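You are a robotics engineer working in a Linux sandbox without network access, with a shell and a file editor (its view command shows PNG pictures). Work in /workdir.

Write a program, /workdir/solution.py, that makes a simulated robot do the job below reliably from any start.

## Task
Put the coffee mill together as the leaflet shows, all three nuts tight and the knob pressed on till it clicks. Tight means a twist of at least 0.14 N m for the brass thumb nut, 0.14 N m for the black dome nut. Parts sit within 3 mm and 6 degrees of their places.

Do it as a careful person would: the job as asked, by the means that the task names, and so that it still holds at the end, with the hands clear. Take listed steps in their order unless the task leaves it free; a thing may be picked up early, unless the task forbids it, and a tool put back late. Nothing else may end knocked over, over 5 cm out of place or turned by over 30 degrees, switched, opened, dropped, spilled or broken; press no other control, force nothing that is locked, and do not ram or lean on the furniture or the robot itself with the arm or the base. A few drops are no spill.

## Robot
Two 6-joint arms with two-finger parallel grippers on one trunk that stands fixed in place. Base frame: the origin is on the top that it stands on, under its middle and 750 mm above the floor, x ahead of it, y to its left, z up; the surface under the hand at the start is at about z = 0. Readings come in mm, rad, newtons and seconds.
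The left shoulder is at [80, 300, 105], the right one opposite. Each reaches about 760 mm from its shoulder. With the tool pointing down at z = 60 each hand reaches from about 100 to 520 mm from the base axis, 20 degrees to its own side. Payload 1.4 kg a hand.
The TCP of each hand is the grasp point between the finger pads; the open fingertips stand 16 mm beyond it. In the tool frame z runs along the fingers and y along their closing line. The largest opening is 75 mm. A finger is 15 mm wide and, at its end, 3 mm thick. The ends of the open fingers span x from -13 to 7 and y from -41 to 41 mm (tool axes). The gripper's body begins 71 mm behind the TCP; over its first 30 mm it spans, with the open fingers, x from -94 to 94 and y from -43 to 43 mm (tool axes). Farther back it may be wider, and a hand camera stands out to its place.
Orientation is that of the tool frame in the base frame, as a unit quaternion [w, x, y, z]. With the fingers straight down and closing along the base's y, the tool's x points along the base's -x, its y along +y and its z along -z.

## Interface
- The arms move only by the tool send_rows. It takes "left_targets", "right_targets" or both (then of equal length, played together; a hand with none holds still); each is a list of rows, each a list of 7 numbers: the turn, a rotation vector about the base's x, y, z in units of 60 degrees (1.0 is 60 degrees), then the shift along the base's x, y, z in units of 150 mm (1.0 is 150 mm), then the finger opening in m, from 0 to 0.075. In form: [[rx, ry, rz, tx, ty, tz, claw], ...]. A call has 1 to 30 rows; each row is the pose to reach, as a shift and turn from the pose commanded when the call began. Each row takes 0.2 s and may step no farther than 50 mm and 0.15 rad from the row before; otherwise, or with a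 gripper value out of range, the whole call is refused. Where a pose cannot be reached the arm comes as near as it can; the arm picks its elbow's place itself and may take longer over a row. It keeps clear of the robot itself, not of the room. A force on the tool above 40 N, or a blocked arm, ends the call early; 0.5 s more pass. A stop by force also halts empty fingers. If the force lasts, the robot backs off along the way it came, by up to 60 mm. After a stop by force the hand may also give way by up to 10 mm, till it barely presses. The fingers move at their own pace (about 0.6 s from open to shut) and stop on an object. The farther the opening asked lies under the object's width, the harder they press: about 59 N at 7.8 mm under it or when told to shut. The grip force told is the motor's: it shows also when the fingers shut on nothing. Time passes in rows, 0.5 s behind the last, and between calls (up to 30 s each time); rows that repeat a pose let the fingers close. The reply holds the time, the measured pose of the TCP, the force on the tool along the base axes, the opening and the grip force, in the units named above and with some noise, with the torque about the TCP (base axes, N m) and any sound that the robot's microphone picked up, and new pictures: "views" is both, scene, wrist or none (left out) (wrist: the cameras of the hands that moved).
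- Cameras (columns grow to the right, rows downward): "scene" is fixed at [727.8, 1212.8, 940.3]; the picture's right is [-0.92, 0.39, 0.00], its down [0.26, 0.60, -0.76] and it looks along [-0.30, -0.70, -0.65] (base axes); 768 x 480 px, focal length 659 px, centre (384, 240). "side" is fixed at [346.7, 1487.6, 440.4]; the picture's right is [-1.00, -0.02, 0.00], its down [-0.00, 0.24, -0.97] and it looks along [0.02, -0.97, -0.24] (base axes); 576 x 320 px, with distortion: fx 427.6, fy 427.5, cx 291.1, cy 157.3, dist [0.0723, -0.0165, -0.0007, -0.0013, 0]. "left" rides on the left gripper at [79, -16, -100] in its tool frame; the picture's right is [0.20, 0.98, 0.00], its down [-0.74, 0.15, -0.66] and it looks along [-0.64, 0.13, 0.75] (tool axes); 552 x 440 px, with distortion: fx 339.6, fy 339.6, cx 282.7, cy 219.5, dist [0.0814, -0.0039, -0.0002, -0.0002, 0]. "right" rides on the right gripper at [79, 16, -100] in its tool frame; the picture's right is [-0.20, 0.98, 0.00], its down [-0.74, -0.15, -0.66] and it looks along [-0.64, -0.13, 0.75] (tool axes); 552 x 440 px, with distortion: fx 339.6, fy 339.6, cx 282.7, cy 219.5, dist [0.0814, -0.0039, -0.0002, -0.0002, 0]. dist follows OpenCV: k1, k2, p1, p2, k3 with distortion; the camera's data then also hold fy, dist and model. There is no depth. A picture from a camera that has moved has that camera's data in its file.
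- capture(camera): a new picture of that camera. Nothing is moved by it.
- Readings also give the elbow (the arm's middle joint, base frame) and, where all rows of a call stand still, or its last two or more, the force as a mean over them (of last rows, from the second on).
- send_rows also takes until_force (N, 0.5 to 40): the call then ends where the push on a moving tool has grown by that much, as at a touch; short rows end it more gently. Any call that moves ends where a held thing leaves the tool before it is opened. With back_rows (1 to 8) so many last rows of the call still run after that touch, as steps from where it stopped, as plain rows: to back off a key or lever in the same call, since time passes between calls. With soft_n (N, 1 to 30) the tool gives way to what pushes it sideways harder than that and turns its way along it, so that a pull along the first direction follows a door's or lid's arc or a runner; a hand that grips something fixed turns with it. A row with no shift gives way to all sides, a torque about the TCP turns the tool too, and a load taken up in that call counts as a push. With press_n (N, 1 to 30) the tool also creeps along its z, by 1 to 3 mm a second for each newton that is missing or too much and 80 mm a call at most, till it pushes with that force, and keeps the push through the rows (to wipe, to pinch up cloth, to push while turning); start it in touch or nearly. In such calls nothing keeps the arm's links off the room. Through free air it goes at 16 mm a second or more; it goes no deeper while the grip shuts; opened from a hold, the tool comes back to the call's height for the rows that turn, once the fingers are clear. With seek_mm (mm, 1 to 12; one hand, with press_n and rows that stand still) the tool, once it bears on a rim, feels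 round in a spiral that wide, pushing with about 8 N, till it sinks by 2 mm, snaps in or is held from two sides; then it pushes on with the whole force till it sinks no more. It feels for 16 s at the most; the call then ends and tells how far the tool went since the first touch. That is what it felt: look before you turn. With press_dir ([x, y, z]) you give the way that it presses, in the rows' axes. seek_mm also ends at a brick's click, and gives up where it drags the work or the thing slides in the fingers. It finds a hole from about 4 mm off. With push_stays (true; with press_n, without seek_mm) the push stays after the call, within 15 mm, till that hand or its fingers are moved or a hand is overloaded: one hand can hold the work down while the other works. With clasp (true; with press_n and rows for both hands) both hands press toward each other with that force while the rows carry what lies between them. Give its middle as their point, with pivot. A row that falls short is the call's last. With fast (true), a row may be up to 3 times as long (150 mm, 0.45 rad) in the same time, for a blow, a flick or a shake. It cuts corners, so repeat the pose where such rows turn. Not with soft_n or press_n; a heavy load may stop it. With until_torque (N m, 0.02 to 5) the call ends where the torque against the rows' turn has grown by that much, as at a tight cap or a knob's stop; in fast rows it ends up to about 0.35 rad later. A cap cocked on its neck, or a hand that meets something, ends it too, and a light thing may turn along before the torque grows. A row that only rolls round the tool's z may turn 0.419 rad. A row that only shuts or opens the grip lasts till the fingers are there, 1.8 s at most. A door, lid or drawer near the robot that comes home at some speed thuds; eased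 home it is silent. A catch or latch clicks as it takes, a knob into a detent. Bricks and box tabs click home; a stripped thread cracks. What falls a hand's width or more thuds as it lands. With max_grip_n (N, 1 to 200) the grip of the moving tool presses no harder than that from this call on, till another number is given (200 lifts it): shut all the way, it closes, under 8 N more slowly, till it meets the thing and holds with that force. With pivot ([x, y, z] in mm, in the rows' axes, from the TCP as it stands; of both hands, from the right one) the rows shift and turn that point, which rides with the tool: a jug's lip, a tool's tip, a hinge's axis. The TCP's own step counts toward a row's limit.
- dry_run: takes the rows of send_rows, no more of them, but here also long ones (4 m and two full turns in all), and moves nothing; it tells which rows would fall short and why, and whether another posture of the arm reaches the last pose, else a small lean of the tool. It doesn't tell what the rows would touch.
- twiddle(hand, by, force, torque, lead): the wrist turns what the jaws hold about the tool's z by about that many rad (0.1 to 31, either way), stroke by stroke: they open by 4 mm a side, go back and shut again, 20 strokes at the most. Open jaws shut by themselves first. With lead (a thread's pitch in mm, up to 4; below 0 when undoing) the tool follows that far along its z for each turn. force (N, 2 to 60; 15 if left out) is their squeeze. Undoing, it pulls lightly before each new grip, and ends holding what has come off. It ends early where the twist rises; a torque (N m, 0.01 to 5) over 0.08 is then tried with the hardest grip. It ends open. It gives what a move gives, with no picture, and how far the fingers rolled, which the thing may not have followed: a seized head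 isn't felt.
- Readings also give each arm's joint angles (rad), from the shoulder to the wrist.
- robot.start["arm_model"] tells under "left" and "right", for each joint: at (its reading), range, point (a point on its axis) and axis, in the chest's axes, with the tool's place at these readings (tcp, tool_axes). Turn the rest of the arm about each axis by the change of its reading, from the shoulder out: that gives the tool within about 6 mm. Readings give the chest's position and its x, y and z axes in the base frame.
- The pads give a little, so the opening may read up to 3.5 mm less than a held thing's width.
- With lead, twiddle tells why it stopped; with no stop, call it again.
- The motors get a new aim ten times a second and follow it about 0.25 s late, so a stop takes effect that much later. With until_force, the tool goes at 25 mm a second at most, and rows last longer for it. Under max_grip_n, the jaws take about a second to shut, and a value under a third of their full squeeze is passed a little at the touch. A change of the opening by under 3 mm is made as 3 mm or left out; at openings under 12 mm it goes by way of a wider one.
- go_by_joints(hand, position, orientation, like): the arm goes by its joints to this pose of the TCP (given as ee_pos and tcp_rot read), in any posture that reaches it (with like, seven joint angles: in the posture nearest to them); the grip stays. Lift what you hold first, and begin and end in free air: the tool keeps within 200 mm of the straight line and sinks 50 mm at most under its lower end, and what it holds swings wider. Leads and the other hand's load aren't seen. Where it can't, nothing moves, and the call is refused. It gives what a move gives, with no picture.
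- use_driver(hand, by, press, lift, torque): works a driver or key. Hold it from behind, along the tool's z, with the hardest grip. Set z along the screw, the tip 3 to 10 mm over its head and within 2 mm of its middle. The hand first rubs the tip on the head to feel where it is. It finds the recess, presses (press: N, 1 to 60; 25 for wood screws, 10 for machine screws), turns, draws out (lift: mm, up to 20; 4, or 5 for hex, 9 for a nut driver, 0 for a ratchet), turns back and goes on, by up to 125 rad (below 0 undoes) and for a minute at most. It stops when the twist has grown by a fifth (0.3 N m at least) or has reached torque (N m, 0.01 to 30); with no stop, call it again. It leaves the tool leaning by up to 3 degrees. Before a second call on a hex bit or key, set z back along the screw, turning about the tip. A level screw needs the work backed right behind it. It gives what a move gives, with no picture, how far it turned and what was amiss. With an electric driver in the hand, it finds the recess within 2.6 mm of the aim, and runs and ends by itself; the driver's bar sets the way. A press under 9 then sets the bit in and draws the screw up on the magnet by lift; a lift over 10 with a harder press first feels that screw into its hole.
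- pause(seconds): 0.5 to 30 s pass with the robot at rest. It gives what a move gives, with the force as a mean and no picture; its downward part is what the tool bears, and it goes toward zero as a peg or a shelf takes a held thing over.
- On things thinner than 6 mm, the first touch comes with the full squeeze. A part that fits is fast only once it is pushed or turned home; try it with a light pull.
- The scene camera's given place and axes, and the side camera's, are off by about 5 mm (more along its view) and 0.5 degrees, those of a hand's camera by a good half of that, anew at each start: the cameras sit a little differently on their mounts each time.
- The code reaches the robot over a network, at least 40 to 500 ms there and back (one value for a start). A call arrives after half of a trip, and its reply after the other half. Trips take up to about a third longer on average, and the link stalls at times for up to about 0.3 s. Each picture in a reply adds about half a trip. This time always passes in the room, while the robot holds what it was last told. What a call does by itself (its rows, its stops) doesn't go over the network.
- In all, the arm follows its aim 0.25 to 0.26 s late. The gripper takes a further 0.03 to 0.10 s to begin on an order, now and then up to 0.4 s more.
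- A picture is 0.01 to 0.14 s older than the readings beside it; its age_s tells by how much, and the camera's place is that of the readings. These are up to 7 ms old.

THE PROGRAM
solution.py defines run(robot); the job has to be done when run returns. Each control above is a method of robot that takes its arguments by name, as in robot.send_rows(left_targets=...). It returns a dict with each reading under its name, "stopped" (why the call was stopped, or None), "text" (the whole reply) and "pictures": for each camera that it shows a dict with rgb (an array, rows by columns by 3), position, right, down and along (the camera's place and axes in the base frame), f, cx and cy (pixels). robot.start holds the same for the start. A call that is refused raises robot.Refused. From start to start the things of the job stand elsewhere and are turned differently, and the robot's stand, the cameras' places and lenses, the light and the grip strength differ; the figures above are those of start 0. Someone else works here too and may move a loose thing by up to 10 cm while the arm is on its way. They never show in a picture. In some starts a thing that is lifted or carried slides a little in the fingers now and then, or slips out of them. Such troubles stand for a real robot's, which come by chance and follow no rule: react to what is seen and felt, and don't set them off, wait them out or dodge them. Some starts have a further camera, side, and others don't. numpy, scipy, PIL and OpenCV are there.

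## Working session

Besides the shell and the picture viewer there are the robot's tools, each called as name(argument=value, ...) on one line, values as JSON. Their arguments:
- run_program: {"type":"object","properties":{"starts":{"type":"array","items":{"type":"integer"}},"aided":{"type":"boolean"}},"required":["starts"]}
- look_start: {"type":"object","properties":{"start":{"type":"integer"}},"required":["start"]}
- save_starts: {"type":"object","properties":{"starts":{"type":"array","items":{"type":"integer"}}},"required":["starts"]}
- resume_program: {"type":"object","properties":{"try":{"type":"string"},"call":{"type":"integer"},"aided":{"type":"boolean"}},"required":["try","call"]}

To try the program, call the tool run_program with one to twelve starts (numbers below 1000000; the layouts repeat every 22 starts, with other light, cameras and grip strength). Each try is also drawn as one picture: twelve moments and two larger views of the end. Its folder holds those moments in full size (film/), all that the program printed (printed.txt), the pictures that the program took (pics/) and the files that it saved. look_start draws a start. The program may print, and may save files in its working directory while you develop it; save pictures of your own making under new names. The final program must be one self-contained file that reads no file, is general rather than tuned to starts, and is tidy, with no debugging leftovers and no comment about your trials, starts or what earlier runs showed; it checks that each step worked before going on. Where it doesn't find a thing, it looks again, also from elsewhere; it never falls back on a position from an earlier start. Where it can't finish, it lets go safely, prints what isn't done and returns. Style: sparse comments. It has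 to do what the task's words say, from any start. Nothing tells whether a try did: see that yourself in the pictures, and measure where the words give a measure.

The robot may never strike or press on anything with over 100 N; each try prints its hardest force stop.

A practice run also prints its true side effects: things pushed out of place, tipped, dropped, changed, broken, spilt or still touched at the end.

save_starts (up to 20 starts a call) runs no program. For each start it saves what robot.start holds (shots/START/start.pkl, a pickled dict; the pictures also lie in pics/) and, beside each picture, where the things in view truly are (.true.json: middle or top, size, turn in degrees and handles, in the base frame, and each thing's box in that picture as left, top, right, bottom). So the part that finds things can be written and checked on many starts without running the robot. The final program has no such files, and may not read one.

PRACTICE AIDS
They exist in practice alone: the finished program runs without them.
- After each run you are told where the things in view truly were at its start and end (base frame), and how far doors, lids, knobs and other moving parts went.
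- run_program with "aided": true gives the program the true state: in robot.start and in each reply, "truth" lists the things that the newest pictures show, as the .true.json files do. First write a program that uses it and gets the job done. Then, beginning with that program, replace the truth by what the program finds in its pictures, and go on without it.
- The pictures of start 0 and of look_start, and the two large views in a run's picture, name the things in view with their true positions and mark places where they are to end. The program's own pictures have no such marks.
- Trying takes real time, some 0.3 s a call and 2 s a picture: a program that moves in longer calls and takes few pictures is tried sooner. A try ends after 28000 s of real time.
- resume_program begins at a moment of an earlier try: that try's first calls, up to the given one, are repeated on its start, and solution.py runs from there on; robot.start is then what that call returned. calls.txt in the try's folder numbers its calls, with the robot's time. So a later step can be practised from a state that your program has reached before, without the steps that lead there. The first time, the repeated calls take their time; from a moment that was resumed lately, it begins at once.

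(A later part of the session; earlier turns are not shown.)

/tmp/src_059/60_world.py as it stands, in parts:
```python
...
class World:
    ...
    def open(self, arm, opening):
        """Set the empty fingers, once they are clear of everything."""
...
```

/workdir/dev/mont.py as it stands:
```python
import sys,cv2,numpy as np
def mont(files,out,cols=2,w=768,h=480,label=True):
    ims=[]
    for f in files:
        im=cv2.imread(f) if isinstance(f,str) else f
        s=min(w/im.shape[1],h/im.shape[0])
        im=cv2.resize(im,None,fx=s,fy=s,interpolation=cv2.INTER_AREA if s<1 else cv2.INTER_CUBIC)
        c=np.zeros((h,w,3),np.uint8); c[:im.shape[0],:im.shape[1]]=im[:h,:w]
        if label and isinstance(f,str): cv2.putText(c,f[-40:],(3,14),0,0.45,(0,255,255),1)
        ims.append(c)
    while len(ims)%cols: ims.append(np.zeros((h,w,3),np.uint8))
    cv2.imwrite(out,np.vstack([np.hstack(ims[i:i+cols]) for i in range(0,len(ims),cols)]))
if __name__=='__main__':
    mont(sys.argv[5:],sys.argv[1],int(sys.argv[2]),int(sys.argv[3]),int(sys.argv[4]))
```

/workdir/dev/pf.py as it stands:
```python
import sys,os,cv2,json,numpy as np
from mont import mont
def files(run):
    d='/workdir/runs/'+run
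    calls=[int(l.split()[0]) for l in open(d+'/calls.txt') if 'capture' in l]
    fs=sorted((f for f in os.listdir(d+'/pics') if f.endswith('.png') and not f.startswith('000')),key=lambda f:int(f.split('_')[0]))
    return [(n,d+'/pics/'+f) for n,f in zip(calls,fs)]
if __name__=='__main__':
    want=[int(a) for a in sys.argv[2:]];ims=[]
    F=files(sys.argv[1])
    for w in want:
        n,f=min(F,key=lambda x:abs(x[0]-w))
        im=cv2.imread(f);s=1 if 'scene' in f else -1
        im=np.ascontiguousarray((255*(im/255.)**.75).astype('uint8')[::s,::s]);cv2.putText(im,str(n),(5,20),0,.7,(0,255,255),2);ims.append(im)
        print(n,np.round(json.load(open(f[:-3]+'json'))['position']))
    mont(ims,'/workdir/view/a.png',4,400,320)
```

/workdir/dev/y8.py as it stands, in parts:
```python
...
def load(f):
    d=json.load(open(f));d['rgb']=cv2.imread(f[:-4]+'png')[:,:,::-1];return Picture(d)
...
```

run_program(starts=[375,386,387,388,389,390,391,394,395,397,398,401])

```text
start 375: the program ran to its end; ended at 2093 s after 974 calls; force stops 0; side effects: none; picture: runs/060_start375/film.png
truly, at the start (base frame, mm): coffee mill body middle [243.0, 432.0, 47.0], turned -3.0 degrees; grounds drawer middle [64.0, 498.0, 21.0], turned 1.0 degrees; ring burr middle [326.0, 173.0, 11.0], turned 57.0 degrees; burr spindle middle [168.0, 219.0, 63.0], turned -69.0 degrees; copper hopper middle [34.0, 725.0, 23.0], turned 26.0 degrees; hopper lid middle [203.0, 11.0, 7.0], turned 39.0 degrees; grind wheel middle [253.0, 176.0, 5.0], turned 79.0 degrees; steel crank middle [341.0, 24.0, 12.0], turned -138.0 degrees; brass thumb nut middle [441.0, 448.0, 8.0], turned 102.0 degrees; brass thumb nut middle [210.0, 611.0, 8.0], turned -29.0 degrees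; black dome nut middle [151.0, 313.0, 10.0], turned -52.0 degrees; crank knob middle [331.0, 619.0, 13.0], turned 138.0 degrees; ring shelf middle [341.0, -270.0, 6.0], turned -90.0 degrees; wooden pillar middle [228.0, -280.0, 60.0], turned -90.0 degrees; wooden pillar middle [228.0, -330.0, 60.0], turned -90.0 degrees; wooden pillar middle [228.0, -380.0, 60.0], turned -90.0 degrees
truly, at the end (base frame, mm): coffee mill body middle [343.0, 309.0, 47.0], turned 179.0 degrees; grounds drawer middle [344.0, 337.0, 31.0], turned 179.0 degrees; ring burr middle [343.0, 310.0, 73.0], turned -180.0 degrees; burr spindle middle [343.0, 310.0, 111.0], turned -90.0 degrees; copper hopper middle [344.0, 310.0, 99.0], turned -1.0 degrees; hopper lid middle [203.0, 11.0, 7.0], turned 39.0 degrees; grind wheel middle [253.0, 176.0, 5.0], turned 79.0 degrees; steel crank middle [275.0, 217.0, 12.0], turned -32.0 degrees; brass thumb nut middle [441.0, 448.0, 8.0], turned 102.0 degrees; brass thumb nut middle [210.0, 611.0, 8.0], turned -29.0 degrees; black dome nut middle [151.0, 313.0, 10.0], turned -52.0 degrees; crank knob middle [331.0, 619.0, 13.0], turned 138.0 degrees; wooden pillar middle [228.0, -380.0, 60.0], turned -90.0 degrees; valve needle middle [202.0, -428.0, 62.0], turned -90.0 degrees; wooden pillar middle [228.0, -330.0, 60.0], turned -90.0 degrees; wooden pillar middle [176.0, -380.0, 60.0], turned -90.0 degrees
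the nut 1 slipped out of the fingers
the nut 1 is not where it was
the nut 1 is not where it was
the nut 1 could not be taken
the nut 1 is out of reach
the nut 1 is not where it was
the nut 1 is not where it was
the nut 1 could not be taken
Not in place: nut 1, nut 2, lid, wheel, crank, dome, knob

start 386: the program ran to its end; ended at 1706 s after 913 calls; force stops 0; side effects: none; picture: runs/060_start386/film.png
truly, at the start (base frame, mm): coffee mill body middle [245.0, 439.0, 47.0], turned -119.0 degrees; grounds drawer middle [271.0, 737.0, 21.0], turned -67.0 degrees; ring burr middle [348.0, 287.0, 11.0], turned 57.0 degrees; burr spindle middle [249.0, 263.0, 63.0], turned -120.0 degrees; copper hopper middle [64.0, 713.0, 23.0], turned 178.0 degrees; hopper lid middle [327.0, 47.0, 7.0], turned 90.0 degrees; grind wheel middle [226.0, -32.0, 5.0], turned 38.0 degrees; steel crank middle [123.0, 195.0, 12.0], turned 91.0 degrees; brass thumb nut middle [297.0, 628.0, 8.0], turned 61.0 degrees; brass thumb nut middle [185.0, 866.0, 8.0], turned 13.0 degrees; black dome nut middle [100.0, 430.0, 10.0], turned -42.0 degrees; crank knob middle [307.0, 918.0, 13.0], turned 110.0 degrees; leaflet middle [534.0, 280.0, 133.0], turned -81.0 degrees; ring shelf middle [341.0, -270.0, 6.0], turned -90.0 degrees; wooden pillar middle [228.0, -280.0, 60.0], turned -90.0 degrees; wooden pillar middle [228.0, -330.0, 60.0], turned -90.0 degrees
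truly, at the end (base frame, mm): coffee mill body middle [237.0, 101.0, 47.0], turned 89.0 degrees; grounds drawer middle [265.0, 101.0, 31.0], turned 89.0 degrees; ring burr middle [238.0, 102.0, 73.0], turned 89.0 degrees; burr spindle middle [238.0, 102.0, 111.0], turned -16.0 degrees; copper hopper middle [238.0, 101.0, 99.0], turned 88.0 degrees; hopper lid middle [237.0, 102.0, 129.0], turned 79.0 degrees; grind wheel middle [237.0, 102.0, 141.0], turned -19.0 degrees; steel crank middle [238.0, 143.0, 158.0], turned 89.0 degrees; brass thumb nut middle [287.0, 49.0, 89.0], turned -64.0 degrees; brass thumb nut middle [188.0, 154.0, 89.0], turned -110.0 degrees; black dome nut middle [238.0, 103.0, 164.0], turned -162.0 degrees; crank knob middle [239.0, 188.0, 173.0], turned -54.0 degrees; wooden pillar middle [228.0, -380.0, 60.0], turned -90.0 degrees; valve needle middle [202.0, -428.0, 62.0], turned -90.0 degrees; wooden pillar middle [176.0, -380.0, 60.0], turned -90.0 degrees; wooden pillar middle [228.0, -330.0, 60.0], turned -90.0 degrees
the wheel slipped out of the fingers
the crank cannot be brought to its place
the crank slipped out of the fingers
The mill is put together.

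start 387: the program ran to its end; ended at 1544 s after 725 calls; force stops 0; side effects: none; picture: runs/060_start387/film.png
truly, at the start (base frame, mm): coffee mill body middle [359.0, 165.0, 47.0], turned 138.0 degrees; grounds drawer middle [451.0, 418.0, 21.0], turned -135.0 degrees; ring burr middle [271.0, 394.0, 11.0], turned -57.0 degrees; burr spindle middle [174.0, 114.0, 63.0], turned -126.0 degrees; copper hopper middle [728.0, 454.0, 23.0], turned 95.0 degrees; hopper lid middle [111.0, -146.0, 7.0], turned 147.0 degrees; grind wheel middle [52.0, 167.0, 5.0], turned 155.0 degrees; steel crank middle [285.0, 305.0, 12.0], turned -123.0 degrees; brass thumb nut middle [550.0, 283.0, 8.0], turned -158.0 degrees; brass thumb nut middle [411.0, 314.0, 8.0], turned 56.0 degrees; black dome nut middle [134.0, -21.0, 10.0], turned -20.0 degrees; crank knob middle [347.0, 482.0, 13.0], turned -150.0 degrees; leaflet middle [530.0, 9.0, 133.0], turned -138.0 degrees; spindle block middle [174.0, 114.0, 7.0], turned -126.0 degrees
truly, at the end (base frame, mm): coffee mill body middle [354.0, 136.0, 47.0], turned 135.0 degrees; grounds drawer middle [373.0, 156.0, 31.0], turned 135.0 degrees; burr spindle middle [355.0, 137.0, 111.0], turned -149.0 degrees; copper hopper middle [355.0, 136.0, 99.0], turned -45.0 degrees; hopper lid middle [355.0, 136.0, 129.0], turned -155.0 degrees; grind wheel middle [354.0, 136.0, 141.0], turned 67.0 degrees; steel crank middle [325.0, 166.0, 158.0], turned 136.0 degrees; brass thumb nut middle [427.0, 137.0, 89.0], turned 170.0 degrees; brass thumb nut middle [283.0, 136.0, 89.0], turned 36.0 degrees; black dome nut middle [354.0, 137.0, 164.0], turned -131.0 degrees; crank knob middle [293.0, 196.0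, 174.0], turned 129.0 degrees
The mill is put together.

start 388: the program ran to its end; ended at 1498 s after 749 calls; force stops 0; side effects: none; picture: runs/060_start388/film.png
truly, at the start (base frame, mm): coffee mill body middle [294.0, 462.0, 47.0], turned 84.0 degrees; grounds drawer middle [106.0, 494.0, 21.0], turned 87.0 degrees; ring burr middle [185.0, 250.0, 11.0], turned 69.0 degrees; burr spindle middle [175.0, 137.0, 63.0], turned -71.0 degrees; copper hopper middle [97.0, 740.0, 23.0], turned 60.0 degrees; hopper lid middle [319.0, 67.0, 7.0], turned -176.0 degrees; grind wheel middle [151.0, -95.0, 5.0], turned -119.0 degrees; steel crank middle [359.0, -110.0, 12.0], turned -170.0 degrees; brass thumb nut middle [262.0, 691.0, 8.0], turned 31.0 degrees; brass thumb nut middle [287.0, 346.0, 8.0], turned 8.0 degrees; black dome nut middle [103.0, 147.0, 10.0], turned -88.0 degrees; crank knob middle [397.0, 627.0, 13.0], turned 3.0 degrees; leaflet middle [530.0, 362.0, 133.0], turned -97.0 degrees; ring shelf middle [341.0, -370.0, 6.0], turned -90.0 degrees; wooden pillar middle [228.0, -380.0, 60.0], turned -90.0 degrees; wooden pillar middle [228.0, -430.0, 60.0], turned -90.0 degrees
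truly, at the end (base frame, mm): coffee mill body middle [316.0, 214.0, 47.0], turned 0.0 degrees; grounds drawer middle [315.0, 186.0, 31.0], turned 0.0 degrees; ring burr middle [315.0, 214.0, 73.0], turned 0.0 degrees; burr spindle middle [316.0, 213.0, 111.0], turned 166.0 degrees; copper hopper middle [315.0, 213.0, 99.0], turned 0.0 degrees; hopper lid middle [316.0, 212.0, 129.0], turned -160.0 degrees; grind wheel middle [316.0, 212.0, 141.0], turned -61.0 degrees; steel crank middle [358.0, 214.0, 158.0], turned 1.0 degrees; brass thumb nut middle [367.0, 264.0, 89.0], turned -20.0 degrees; black dome nut middle [317.0, 213.0, 164.0], turned -77.0 degrees; crank knob middle [402.0, 214.0, 173.0], turned -100.0 degrees; wooden pillar middle [228.0, -380.0, 60.0], turned -90.0 degrees; wooden pillar middle [228.0, -430.0, 60.0], turned -90.0 degrees; wooden pillar middle [176.0, -380.0, 60.0], turned -90.0 degrees; wooden pillar middle [176.0, -430.0, 60.0], turned -90.0 degrees; wooden pillar middle [228.0, -480.0, 60.0], turned -90.0 degrees
The mill is put together.

start 389: the program ran to its end; ended at 2942 s after 1665 calls; force stops 0; side effects: none; picture: runs/060_start389/film.png
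truly, at the start (base frame, mm): coffee mill body middle [176.0, 16.0, 47.0], turned -41.0 degrees; grounds drawer middle [233.0, 262.0, 21.0], turned -95.0 degrees; ring burr middle [172.0, -436.0, 11.0], turned -177.0 degrees; burr spindle middle [141.0, -161.0, 63.0], turned -61.0 degrees; copper hopper middle [199.0, 414.0, 23.0], turned 1.0 degrees; hopper lid middle [192.0, -281.0, 7.0], turned 148.0 degrees; grind wheel middle [378.0, -404.0, 5.0], turned -16.0 degrees; steel crank middle [294.0, -125.0, 12.0], turned -166.0 degrees; brass thumb nut middle [421.0, 480.0, 8.0], turned 94.0 degrees; brass thumb nut middle [357.0, 9.0, 8.0], turned 121.0 degrees; black dome nut middle [332.0, -185.0, 10.0], turned 94.0 degrees; crank knob middle [327.0, 145.0, 13.0], turned -6.0 degrees; leaflet middle [530.0, 94.0, 133.0], turned -95.0 degrees; spindle block middle [141.0, -161.0, 7.0], turned -61.0 degrees; ring shelf middle [218.0, -565.0, 6.0], turned -90.0 degrees; ring shelf middle [341.0, -670.0, 6.0], turned -90.0 degrees
truly, at the end (base frame, mm): coffee mill body middle [194.0, 38.0, 47.0], turned -120.0 degrees; grounds drawer middle [445.0, -230.0, 21.0], turned -119.0 degrees; ring burr middle [172.0, -436.0, 11.0], turned -177.0 degrees; burr spindle middle [141.0, -161.0, 63.0], turned -61.0 degrees; copper hopper middle [199.0, 414.0, 23.0], turned 0.0 degrees; hopper lid middle [192.0, -281.0, 7.0], turned 148.0 degrees; grind wheel middle [378.0, -404.0, 5.0], turned -16.0 degrees; steel crank middle [294.0, -125.0, 12.0], turned -166.0 degrees; brass thumb nut middle [421.0, 480.0, 8.0], turned 94.0 degrees; brass thumb nut middle [357.0, 9.0, 8.0], turned 121.0 degrees; black dome nut middle [332.0, -185.0, 10.0], turned 94.0 degrees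; crank knob middle [327.0, 145.0, 13.0], turned -6.0 degrees; ring shelf middle [218.0, -565.0, 6.0], turned -90.0 degrees; wooden pillar middle [228.0, -680.0, 60.0], turned -90.0 degrees; wooden pillar middle [176.0, -680.0, 60.0], turned -90.0 degrees; spindle block middle [141.0, -161.0, 7.0], turned -61.0 degrees
the drawer slipped out of the fingers
the drawer slipped out of the fingers
the drawer could not be taken
the drawer slipped out of the fingers
the drawer slipped out of the fingers
the drawer slipped out of the fingers
the drawer could not be taken
the drawer slipped out of the fingers
Not in place: drawer, ring, spindle, hopper, nut 1, nut 2, lid, wheel, crank, dome, knob

start 390: the program ran to its end; ended at 1504 s after 688 calls; force stops 0; side effects: none; picture: runs/060_start390/film.png
truly, at the start (base frame, mm): coffee mill body middle [381.0, 154.0, 47.0], turned 3.0 degrees; grounds drawer middle [208.0, 355.0, 21.0], turned 70.0 degrees; ring burr middle [151.0, -32.0, 11.0], turned 94.0 degrees; burr spindle middle [161.0, 174.0, 63.0], turned -146.0 degrees; copper hopper middle [450.0, 548.0, 23.0], turned -180.0 degrees; hopper lid middle [107.0, -145.0, 7.0], turned 38.0 degrees; grind wheel middle [24.0, 139.0, 5.0], turned 6.0 degrees; steel crank middle [216.0, 56.0, 12.0], turned -63.0 degrees; brass thumb nut middle [414.0, 302.0, 8.0], turned -122.0 degrees; brass thumb nut middle [668.0, 327.0, 8.0], turned -3.0 degrees; black dome nut middle [99.0, 53.0, 10.0], turned 51.0 degrees; crank knob middle [369.0, 369.0, 13.0], turned -130.0 degrees; spindle block middle [161.0, 174.0, 7.0], turned -146.0 degrees; leaflet middle [499.0, -77.0, 133.0], turned -132.0 degrees; ring shelf middle [-92.0, -361.0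, 6.0], turned -135.0 degrees
truly, at the end (base frame, mm): coffee mill body middle [392.0, 142.0, 47.0], turned -30.0 degrees; grounds drawer middle [378.0, 118.0, 31.0], turned -30.0 degrees; ring burr middle [391.0, 141.0, 73.0], turned 150.0 degrees; burr spindle middle [392.0, 140.0, 111.0], turned -135.0 degrees; copper hopper middle [391.0, 141.0, 99.0], turned 150.0 degrees; hopper lid middle [392.0, 140.0, 129.0], turned 102.0 degrees; grind wheel middle [392.0, 140.0, 141.0], turned 129.0 degrees; steel crank middle [428.0, 119.0, 158.0], turned -30.0 degrees; brass thumb nut middle [461.0, 159.0, 89.0], turned -155.0 degrees; brass thumb nut middle [322.0, 123.0, 89.0], turned -45.0 degrees; black dome nut middle [393.0, 140.0, 164.0], turned -77.0 degrees; crank knob middle [466.0, 97.0, 173.0], turned 174.0 degrees
The mill is put together.

start 391: the program ran to its end; ended at 1571 s after 734 calls; force stops 0; side effects: none; picture: runs/060_start391/film.png
truly, at the start (base frame, mm): coffee mill body middle [224.0, 350.0, 47.0], turned 90.0 degrees; grounds drawer middle [202.0, 500.0, 21.0], turned -87.0 degrees; ring burr middle [370.0, 282.0, 11.0], turned -8.0 degrees; burr spindle middle [279.0, 173.0, 63.0], turned -90.0 degrees; copper hopper middle [226.0, 821.0, 23.0], turned 65.0 degrees; hopper lid middle [388.0, 14.0, 7.0], turned -3.0 degrees; grind wheel middle [111.0, 164.0, 5.0], turned -124.0 degrees; steel crank middle [215.0, 34.0, 12.0], turned 19.0 degrees; brass thumb nut middle [392.0, 626.0, 8.0], turned 160.0 degrees; brass thumb nut middle [-1.0, 459.0, 8.0], turned 147.0 degrees; black dome nut middle [210.0, 94.0, 10.0], turned 92.0 degrees; crank knob middle [46.0, 593.0, 13.0], turned -12.0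 degrees; ring shelf middle [341.0, -320.0, 6.0], turned -90.0 degrees; leaflet middle [535.0, 379.0, 133.0], turned -91.0 degrees; wooden pillar middle [228.0, -330.0, 60.0], turned -90.0 degrees; wooden pillar middle [228.0, -380.0, 60.0], turned -90.0 degrees
truly, at the end (base frame, mm): coffee mill body middle [329.0, 311.0, 47.0], turned -180.0 degrees; grounds drawer middle [330.0, 339.0, 31.0], turned -180.0 degrees; ring burr middle [329.0, 312.0, 73.0], turned 0.0 degrees; burr spindle middle [329.0, 312.0, 111.0], turned -91.0 degrees; copper hopper middle [330.0, 311.0, 99.0], turned 0.0 degrees; hopper lid middle [329.0, 311.0, 129.0], turned 42.0 degrees; grind wheel middle [329.0, 311.0, 141.0], turned -98.0 degrees; steel crank middle [288.0, 312.0, 158.0], turned -180.0 degrees; brass thumb nut middle [380.0, 363.0, 89.0], turned 109.0 degrees; brass thumb nut middle [278.0, 261.0, 89.0], turned 34.0 degrees; black dome nut middle [328.0, 312.0, 165.0], turned 6.0 degrees; crank knob middle [244.0, 311.0, 174.0], turned -172.0 degrees; wooden pillar middle [228.0, -430.0, 60.0], turned -90.0 degrees; wooden pillar middle [228.0, -380.0, 60.0], turned -90.0 degrees; wooden pillar middle [176.0, -430.0, 60.0], turned -90.0 degrees; wooden pillar middle [176.0, -380.0, 60.0], turned -90.0 degrees
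the crank slipped out of the fingers
The mill is put together.

start 394: the program ran to its end; ended at 1672 s after 859 calls; force stops 0; side effects: none; picture: runs/060_start394/film.png
truly, at the start (base frame, mm): coffee mill body middle [315.0, 393.0, 47.0], turned -85.0 degrees; grounds drawer middle [118.0, 612.0, 21.0], turned 105.0 degrees; ring burr middle [145.0, 418.0, 11.0], turned 8.0 degrees; burr spindle middle [191.0, 220.0, 63.0], turned -96.0 degrees; copper hopper middle [203.0, 823.0, 23.0], turned 98.0 degrees; hopper lid middle [115.0, 81.0, 7.0], turned -93.0 degrees; grind wheel middle [133.0, -25.0, 5.0], turned 103.0 degrees; steel crank middle [321.0, 242.0, 12.0], turned -99.0 degrees; brass thumb nut middle [312.0, 871.0, 8.0], turned 175.0 degrees; brass thumb nut middle [234.0, 582.0, 8.0], turned -1.0 degrees; black dome nut middle [326.0, -10.0, 10.0], turned -155.0 degrees; crank knob middle [351.0, 621.0, 13.0], turned -65.0 degrees; ring shelf middle [341.0, -270.0, 6.0], turned -90.0 degrees; wooden pillar middle [228.0, -280.0, 60.0], turned -90.0 degrees; wooden pillar middle [228.0, -330.0, 60.0], turned -90.0 degrees; wooden pillar middle [228.0, -380.0, 60.0], turned -90.0 degrees
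truly, at the end (base frame, mm): coffee mill body middle [350.0, 226.0, 47.0], turned -45.0 degrees; grounds drawer middle [330.0, 206.0, 31.0], turned -45.0 degrees; ring burr middle [350.0, 224.0, 73.0], turned -45.0 degrees; burr spindle middle [349.0, 224.0, 111.0], turned -150.0 degrees; copper hopper middle [349.0, 224.0, 99.0], turned -45.0 degrees; hopper lid middle [349.0, 224.0, 129.0], turned -54.0 degrees; grind wheel middle [349.0, 224.0, 141.0], turned 163.0 degrees; steel crank middle [379.0, 195.0, 158.0], turned -44.0 degrees; brass thumb nut middle [422.0, 225.0, 89.0], turned -19.0 degrees; brass thumb nut middle [277.0, 225.0, 89.0], turned -80.0 degrees; black dome nut middle [350.0, 224.0, 164.0], turned 75.0 degrees; crank knob middle [411.0, 164.0, 173.0], turned 144.0 degrees; wooden pillar middle [228.0, -380.0, 60.0], turned -90.0 degrees; valve needle middle [202.0, -428.0, 62.0], turned -90.0 degrees; wooden pillar middle [176.0, -380.0, 60.0], turned -90.0 degrees; wooden pillar middle [228.0, -330.0, 60.0], turned -90.0 degrees
the ring does not go in
The mill is put together.

start 395: the program ran to its end; ended at 1644 s after 815 calls; force stops 0; side effects: none; picture: runs/060_start395/film.png
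truly, at the start (base frame, mm): coffee mill body middle [395.0, 213.0, 47.0], turned 124.0 degrees; grounds drawer middle [423.0, 462.0, 21.0], turned -57.0 degrees; ring burr middle [210.0, 377.0, 11.0], turned 74.0 degrees; burr spindle middle [187.0, 202.0, 63.0], turned -104.0 degrees; copper hopper middle [541.0, 617.0, 23.0], turned 113.0 degrees; hopper lid middle [37.0, 131.0, 7.0], turned 140.0 degrees; grind wheel middle [193.0, -112.0, 5.0], turned -175.0 degrees; steel crank middle [245.0, 50.0, 12.0], turned 174.0 degrees; brass thumb nut middle [535.0, 288.0, 8.0], turned -147.0 degrees; brass thumb nut middle [614.0, 528.0, 8.0], turned 119.0 degrees; black dome nut middle [234.0, 281.0, 10.0], turned -159.0 degrees; crank knob middle [685.0, 349.0, 13.0], turned 177.0 degrees; spindle block middle [187.0, 202.0, 7.0], turned -104.0 degrees; leaflet middle [509.0, -3.0, 133.0], turned -133.0 degrees; ring shelf middle [-92.0, -290.0, 6.0], turned -135.0 degrees
truly, at the end (base frame, mm): coffee mill body middle [394.0, 213.0, 47.0], turned 124.0 degrees; grounds drawer middle [418.0, 228.0, 31.0], turned 124.0 degrees; ring burr middle [395.0, 212.0, 73.0], turned -56.0 degrees; burr spindle middle [395.0, 214.0, 111.0], turned -71.0 degrees; copper hopper middle [396.0, 213.0, 99.0], turned -55.0 degrees; hopper lid middle [395.0, 213.0, 129.0], turned 178.0 degrees; grind wheel middle [395.0, 214.0, 141.0], turned -125.0 degrees; steel crank middle [372.0, 248.0, 158.0], turned 124.0 degrees; brass thumb nut middle [466.0, 199.0, 89.0], turned -147.0 degrees; brass thumb nut middle [325.0, 227.0, 89.0], turned 48.0 degrees; black dome nut middle [395.0, 214.0, 164.0], turned 26.0 degrees; crank knob middle [347.0, 285.0, 173.0], turned -152.0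 degrees
The mill is put together.

start 397: the program ran to its end; ended at 1556 s after 776 calls; force stops 0; side effects: none; picture: runs/060_start397/film.png
truly, at the start (base frame, mm): coffee mill body middle [243.0, 432.0, 47.0], turned -3.0 degrees; grounds drawer middle [64.0, 498.0, 21.0], turned 1.0 degrees; ring burr middle [326.0, 173.0, 11.0], turned 57.0 degrees; burr spindle middle [168.0, 219.0, 63.0], turned -69.0 degrees; copper hopper middle [34.0, 725.0, 23.0], turned 26.0 degrees; hopper lid middle [203.0, 11.0, 7.0], turned 39.0 degrees; grind wheel middle [253.0, 176.0, 5.0], turned 79.0 degrees; steel crank middle [341.0, 24.0, 12.0], turned -138.0 degrees; brass thumb nut middle [441.0, 448.0, 8.0], turned 102.0 degrees; brass thumb nut middle [210.0, 611.0, 8.0], turned -29.0 degrees; black dome nut middle [151.0, 313.0, 10.0], turned -52.0 degrees; crank knob middle [331.0, 619.0, 13.0], turned 138.0 degrees; ring shelf middle [341.0, -270.0, 6.0], turned -90.0 degrees; wooden pillar middle [228.0, -280.0, 60.0], turned -90.0 degrees; wooden pillar middle [228.0, -330.0, 60.0], turned -90.0 degrees; wooden pillar middle [228.0, -380.0, 60.0], turned -90.0 degrees
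truly, at the end (base frame, mm): coffee mill body middle [330.0, 318.0, 47.0], turned -167.0 degrees; grounds drawer middle [323.0, 345.0, 31.0], turned -167.0 degrees; ring burr middle [329.0, 319.0, 73.0], turned 13.0 degrees; burr spindle middle [329.0, 318.0, 111.0], turned -2.0 degrees; copper hopper middle [330.0, 318.0, 99.0], turned 14.0 degrees; hopper lid middle [329.0, 318.0, 129.0], turned 93.0 degrees; grind wheel middle [329.0, 318.0, 141.0], turned 101.0 degrees; steel crank middle [288.0, 309.0, 158.0], turned -167.0 degrees; brass thumb nut middle [367.0, 380.0, 89.0], turned 135.0 degrees; brass thumb nut middle [292.0, 257.0, 89.0], turned -71.0 degrees; black dome nut middle [328.0, 318.0, 164.0], turned -58.0 degrees; crank knob middle [245.0, 299.0, 173.0], turned -153.0 degrees; wooden pillar middle [228.0, -380.0, 60.0], turned -90.0 degrees; valve needle middle [202.0, -428.0, 62.0], turned -90.0 degrees; wooden pillar middle [176.0, -380.0, 60.0], turned -90.0 degrees; wooden pillar middle [228.0, -330.0, 60.0], turned -90.0 degrees
the dome is not in its place
The mill is put together.

start 398: the program ran to its end; ended at 1603 s after 783 calls; force stops 0; side effects: none; picture: runs/060_start398/film.png
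truly, at the start (base frame, mm): coffee mill body middle [387.0, 228.0, 47.0], turned -42.0 degrees; grounds drawer middle [258.0, 473.0, 21.0], turned -17.0 degrees; ring burr middle [96.0, 101.0, 11.0], turned -137.0 degrees; burr spindle middle [240.0, 168.0, 63.0], turned -126.0 degrees; copper hopper middle [669.0, 577.0, 23.0], turned 126.0 degrees; hopper lid middle [173.0, -49.0, 7.0], turned 123.0 degrees; grind wheel middle [-3.0, 228.0, 5.0], turned -61.0 degrees; steel crank middle [116.0, 407.0, 12.0], turned 155.0 degrees; brass thumb nut middle [480.0, 448.0, 8.0], turned -71.0 degrees; brass thumb nut middle [701.0, 433.0, 8.0], turned -168.0 degrees; black dome nut middle [313.0, 142.0, 10.0], turned -20.0 degrees; crank knob middle [508.0, 295.0, 13.0], turned 133.0 degrees; leaflet middle [598.0, 88.0, 133.0], turned -128.0 degrees; spindle block middle [240.0, 168.0, 7.0], turned -126.0 degrees
truly, at the end (base frame, mm): coffee mill body middle [395.0, 224.0, 47.0], turned -134.0 degrees; grounds drawer middle [375.0, 243.0, 31.0], turned -134.0 degrees; ring burr middle [393.0, 225.0, 73.0], turned -134.0 degrees; burr spindle middle [393.0, 225.0, 111.0], turned 47.0 degrees; copper hopper middle [393.0, 225.0, 99.0], turned 46.0 degrees; hopper lid middle [393.0, 225.0, 129.0], turned -175.0 degrees; grind wheel middle [393.0, 224.0, 141.0], turned 177.0 degrees; steel crank middle [364.0, 195.0, 158.0], turned -135.0 degrees; brass thumb nut middle [393.0, 297.0, 89.0], turned -47.0 degrees; brass thumb nut middle [395.0, 152.0, 89.0], turned 91.0 degrees; black dome nut middle [392.0, 224.0, 165.0], turned 33.0 degrees; crank knob middle [333.0, 164.0, 174.0], turned 128.0 degrees
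The mill is put together.

start 401: the program ran to its end; ended at 1472 s after 722 calls; force stops 0; side effects: none; picture: runs/060_start401/film.png
truly, at the start (base frame, mm): coffee mill body middle [393.0, 152.0, 47.0], turned -143.0 degrees; grounds drawer middle [319.0, 458.0, 21.0], turned 116.0 degrees; ring burr middle [102.0, -103.0, 11.0], turned -5.0 degrees; burr spindle middle [218.0, 76.0, 63.0], turned -130.0 degrees; copper hopper middle [224.0, 269.0, 23.0], turned 130.0 degrees; hopper lid middle [293.0, -22.0, 7.0], turned -5.0 degrees; grind wheel middle [182.0, -76.0, 5.0], turned 122.0 degrees; steel crank middle [101.0, 142.0, 12.0], turned 3.0 degrees; brass thumb nut middle [499.0, 273.0, 8.0], turned -97.0 degrees; brass thumb nut middle [596.0, 464.0, 8.0], turned -30.0 degrees; black dome nut middle [-35.0, -71.0, 10.0], turned -3.0 degrees; crank knob middle [618.0, 370.0, 13.0], turned 105.0 degrees; spindle block middle [218.0, 76.0, 7.0], turned -130.0 degrees; leaflet middle [550.0, -15.0, 133.0], turned -134.0 degrees; ring shelf middle [-92.0, -361.0, 6.0], turned -135.0 degrees
truly, at the end (base frame, mm): coffee mill body middle [393.0, 152.0, 47.0], turned -143.0 degrees; grounds drawer middle [376.0, 174.0, 31.0], turned -143.0 degrees; ring burr middle [392.0, 153.0, 73.0], turned 37.0 degrees; burr spindle middle [393.0, 152.0, 111.0], turned -69.0 degrees; copper hopper middle [393.0, 152.0, 99.0], turned -143.0 degrees; hopper lid middle [392.0, 152.0, 129.0], turned 13.0 degrees; grind wheel middle [392.0, 152.0, 141.0], turned 158.0 degrees; steel crank middle [359.0, 127.0, 158.0], turned -144.0 degrees; brass thumb nut middle [403.0, 224.0, 89.0], turned -33.0 degrees; brass thumb nut middle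 [382.0, 82.0, 89.0], turned -69.0 degrees; black dome nut middle [392.0, 151.0, 164.0], turned -108.0 degrees; crank knob middle [323.0, 101.0, 173.0], turned 120.0 degrees
The mill is put together.
```

```bash
cd /workdir/dev; cp -r ../src /tmp/src_060; python - <<'E'
from pf import *
F=files('060_start375')
print(' '.join(f"{n}:{f.split('_')[-1][0]}{tuple(int(v) for v in json.load(open(f[:-3]+'json'))['position'])}".replace(' ','') for n,f in F if n<75 or 195<n<330))
E
```

```text
7:s(-437,985,1192) 9:l(167,502,317) 12:l(156,496,279) 14:l(120,658,269) 16:l(65,182,258) 18:l(264,264,215) 20:l(328,124,191) 22:l(281,675,217) 24:l(403,162,209) 27:l(427,375,193) 30:s(-437,985,1192) 33:l(327,129,230) 35:l(273,163,202) 39:s(-437,985,1192) 42:l(131,-15,223) 44:l(465,-20,200) 46:l(235,448,207) 48:l(118,579,195) 50:l(178,242,210) 53:l(227,332,211) 56:l(259,438,314) 58:l(247,180,188) 61:l(240,319,200) 63:l(239,319,177) 65:l(241,320,155) 69:l(238,317,198) 72:l(356,416,197) 198:l(-21,622,162) 200:l(246,248,284) 202:l(246,248,284) 203:r(342,60,271) 206:l(249,247,243) 214:l(248,247,206) 224:l(250,248,217) 225:l(250,248,217) 242:l(332,165,140) 244:l(331,163,117) 246:l(329,163,99) 264:l(389,189,115) 279:l(277,118,100) 281:l(291,31,127) 297:l(293,-33,147) 299:l(294,-37,125) 301:l(294,-40,105) 307:l(293,-40,145) 313:l(321,204,262) 316:l(262,147,190) 317:l(262,147,190) 319:l(221,199,211) 321:l(226,327,216) 325:l(314,179,242) 328:l(261,149,192) 329:l(261,149,192)
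```

View /workdir/runs/060_start389/film.png

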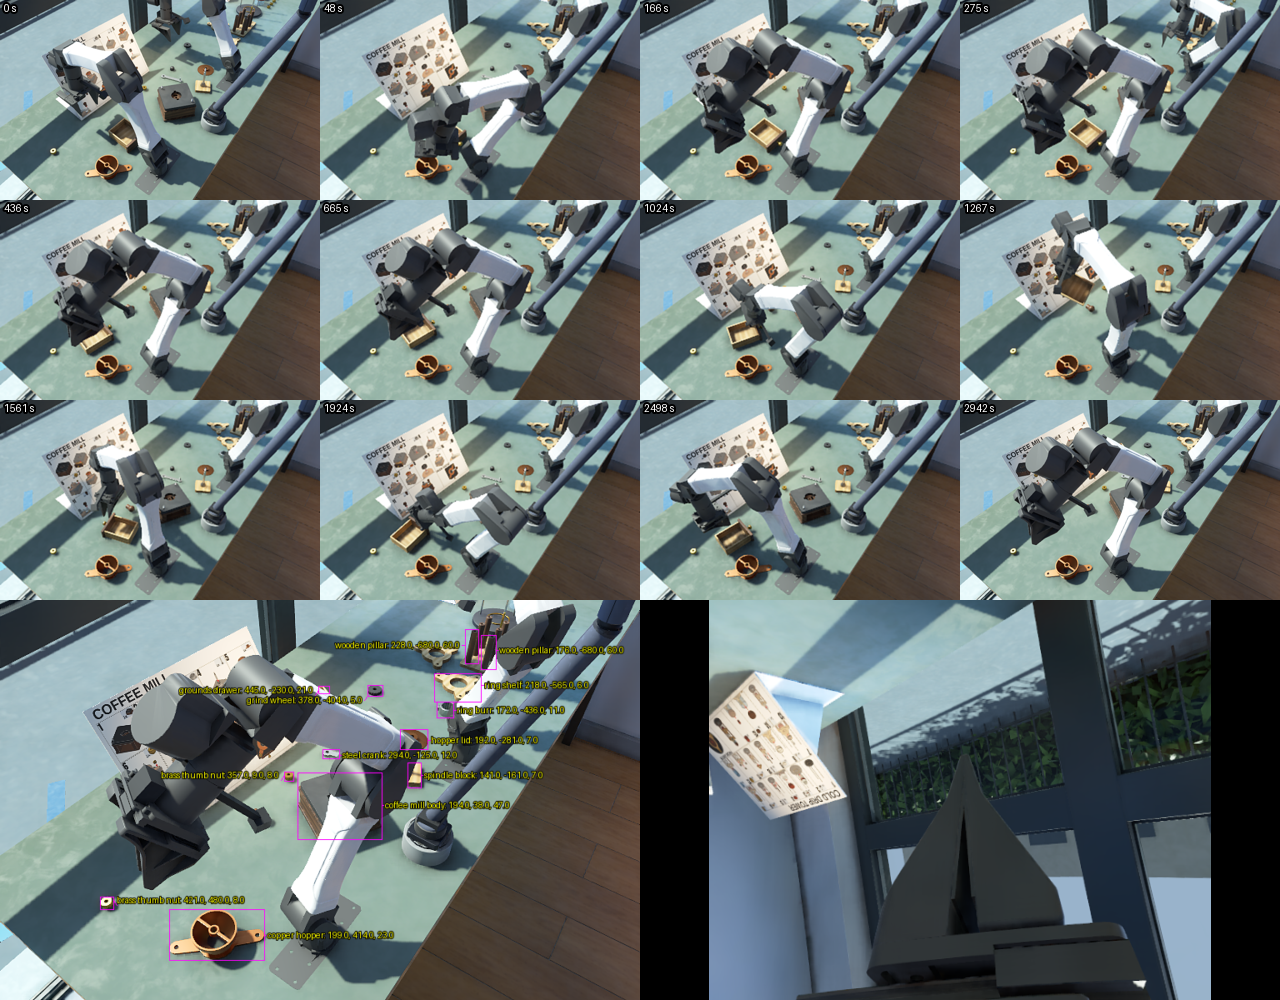

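```bash
cd /workdir/dev; python pf.py 060_start375 22 24 27 33 42 44 46 48 50 53 297 301 307 313 319 321 >/dev/null; cp ../view/a.png ../view/b.png; python - <<'E'
from pf import *
F=files('060_start389')
print(' '.join(f"{n}:{f.split('_')[-1][0]}{tuple(int(v) for v in json.load(open(f[:-3]+'json'))['position'])}".replace(' ','') for n,f in F if 45<n<400))
E
```

```text
48:l(178,-45,337) 51:r(-3,-529,247) 54:l(181,273,242) 56:l(191,213,220) 59:r(163,-227,237) 62:r(173,-324,198) 65:l(198,-128,241) 68:r(347,-122,206) 71:l(195,27,326) 73:l(4,-75,216) 76:l(132,118,201) 78:l(134,121,178) 80:l(133,121,159) 86:l(131,122,202) 88:l(287,119,205) 94:l(286,119,194) 101:l(180,352,185) 103:l(179,351,165) 105:l(180,351,144) 109:l(181,350,186) 111:l(251,296,192) 117:l(254,295,192) 123:l(238,298,185) 125:l(239,296,161) 127:l(239,297,141) 132:l(238,297,184) 134:l(211,294,183) 140:l(212,295,184) 146:l(183,310,139) 148:l(178,310,115) 150:l(179,311,93) 153:l(177,312,136) 155:l(200,306,138) 161:l(203,307,137) 167:l(300,259,175) 169:l(300,260,150) 171:l(301,260,130) 174:l(300,259,172) 176:l(226,278,176) 182:l(222,278,174) 188:l(226,347,190) 190:l(225,347,167) 192:l(224,345,146) 198:l(225,345,187) 200:l(221,317,193) 206:l(221,317,191) 212:l(254,300,218) 214:l(256,299,194) 216:l(256,299,174) 222:l(260,300,215) 224:l(232,279,217) 230:l(232,278,221) 236:l(193,318,187) 238:l(191,318,163) 240:l(189,319,141) 245:l(190,318,184) 247:l(240,272,186) 253:l(240,271,187) 259:l(386,223,184) 261:l(387,222,161) 263:l(388,223,139) 272:l(201,174,257) 278:l(202,286,82) 280:l(199,286,58) 282:l(199,286,39) 292:l(429,213,308) 298:l(308,420,165) 300:l(307,418,143) 302:l(308,416,122) 306:l(309,416,161) 308:l(217,245,175) 314:l(220,244,176) 320:l(359,153,149) 322:l(356,153,125) 324:l(358,152,107) 330:l(358,152,145) 332:l(209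,248,151) 338:l(215,247,158) 344:l(278,233,213) 346:l(278,232,190) 348:l(279,232,169) 351:l(280,232,211) 353:l(216,291,209) 359:l(220,293,211) 365:l(226,253,178) 367:l(227,253,155) 369:l(228,253,133) 373:l(229,253,175) 375:l(259,284,175) 381:l(258,283,175) 387:l(306,220,163) 389:l(307,219,141) 391:l(308,220,121) 397:l(308,217,164) 399:l(359,250,164)
```

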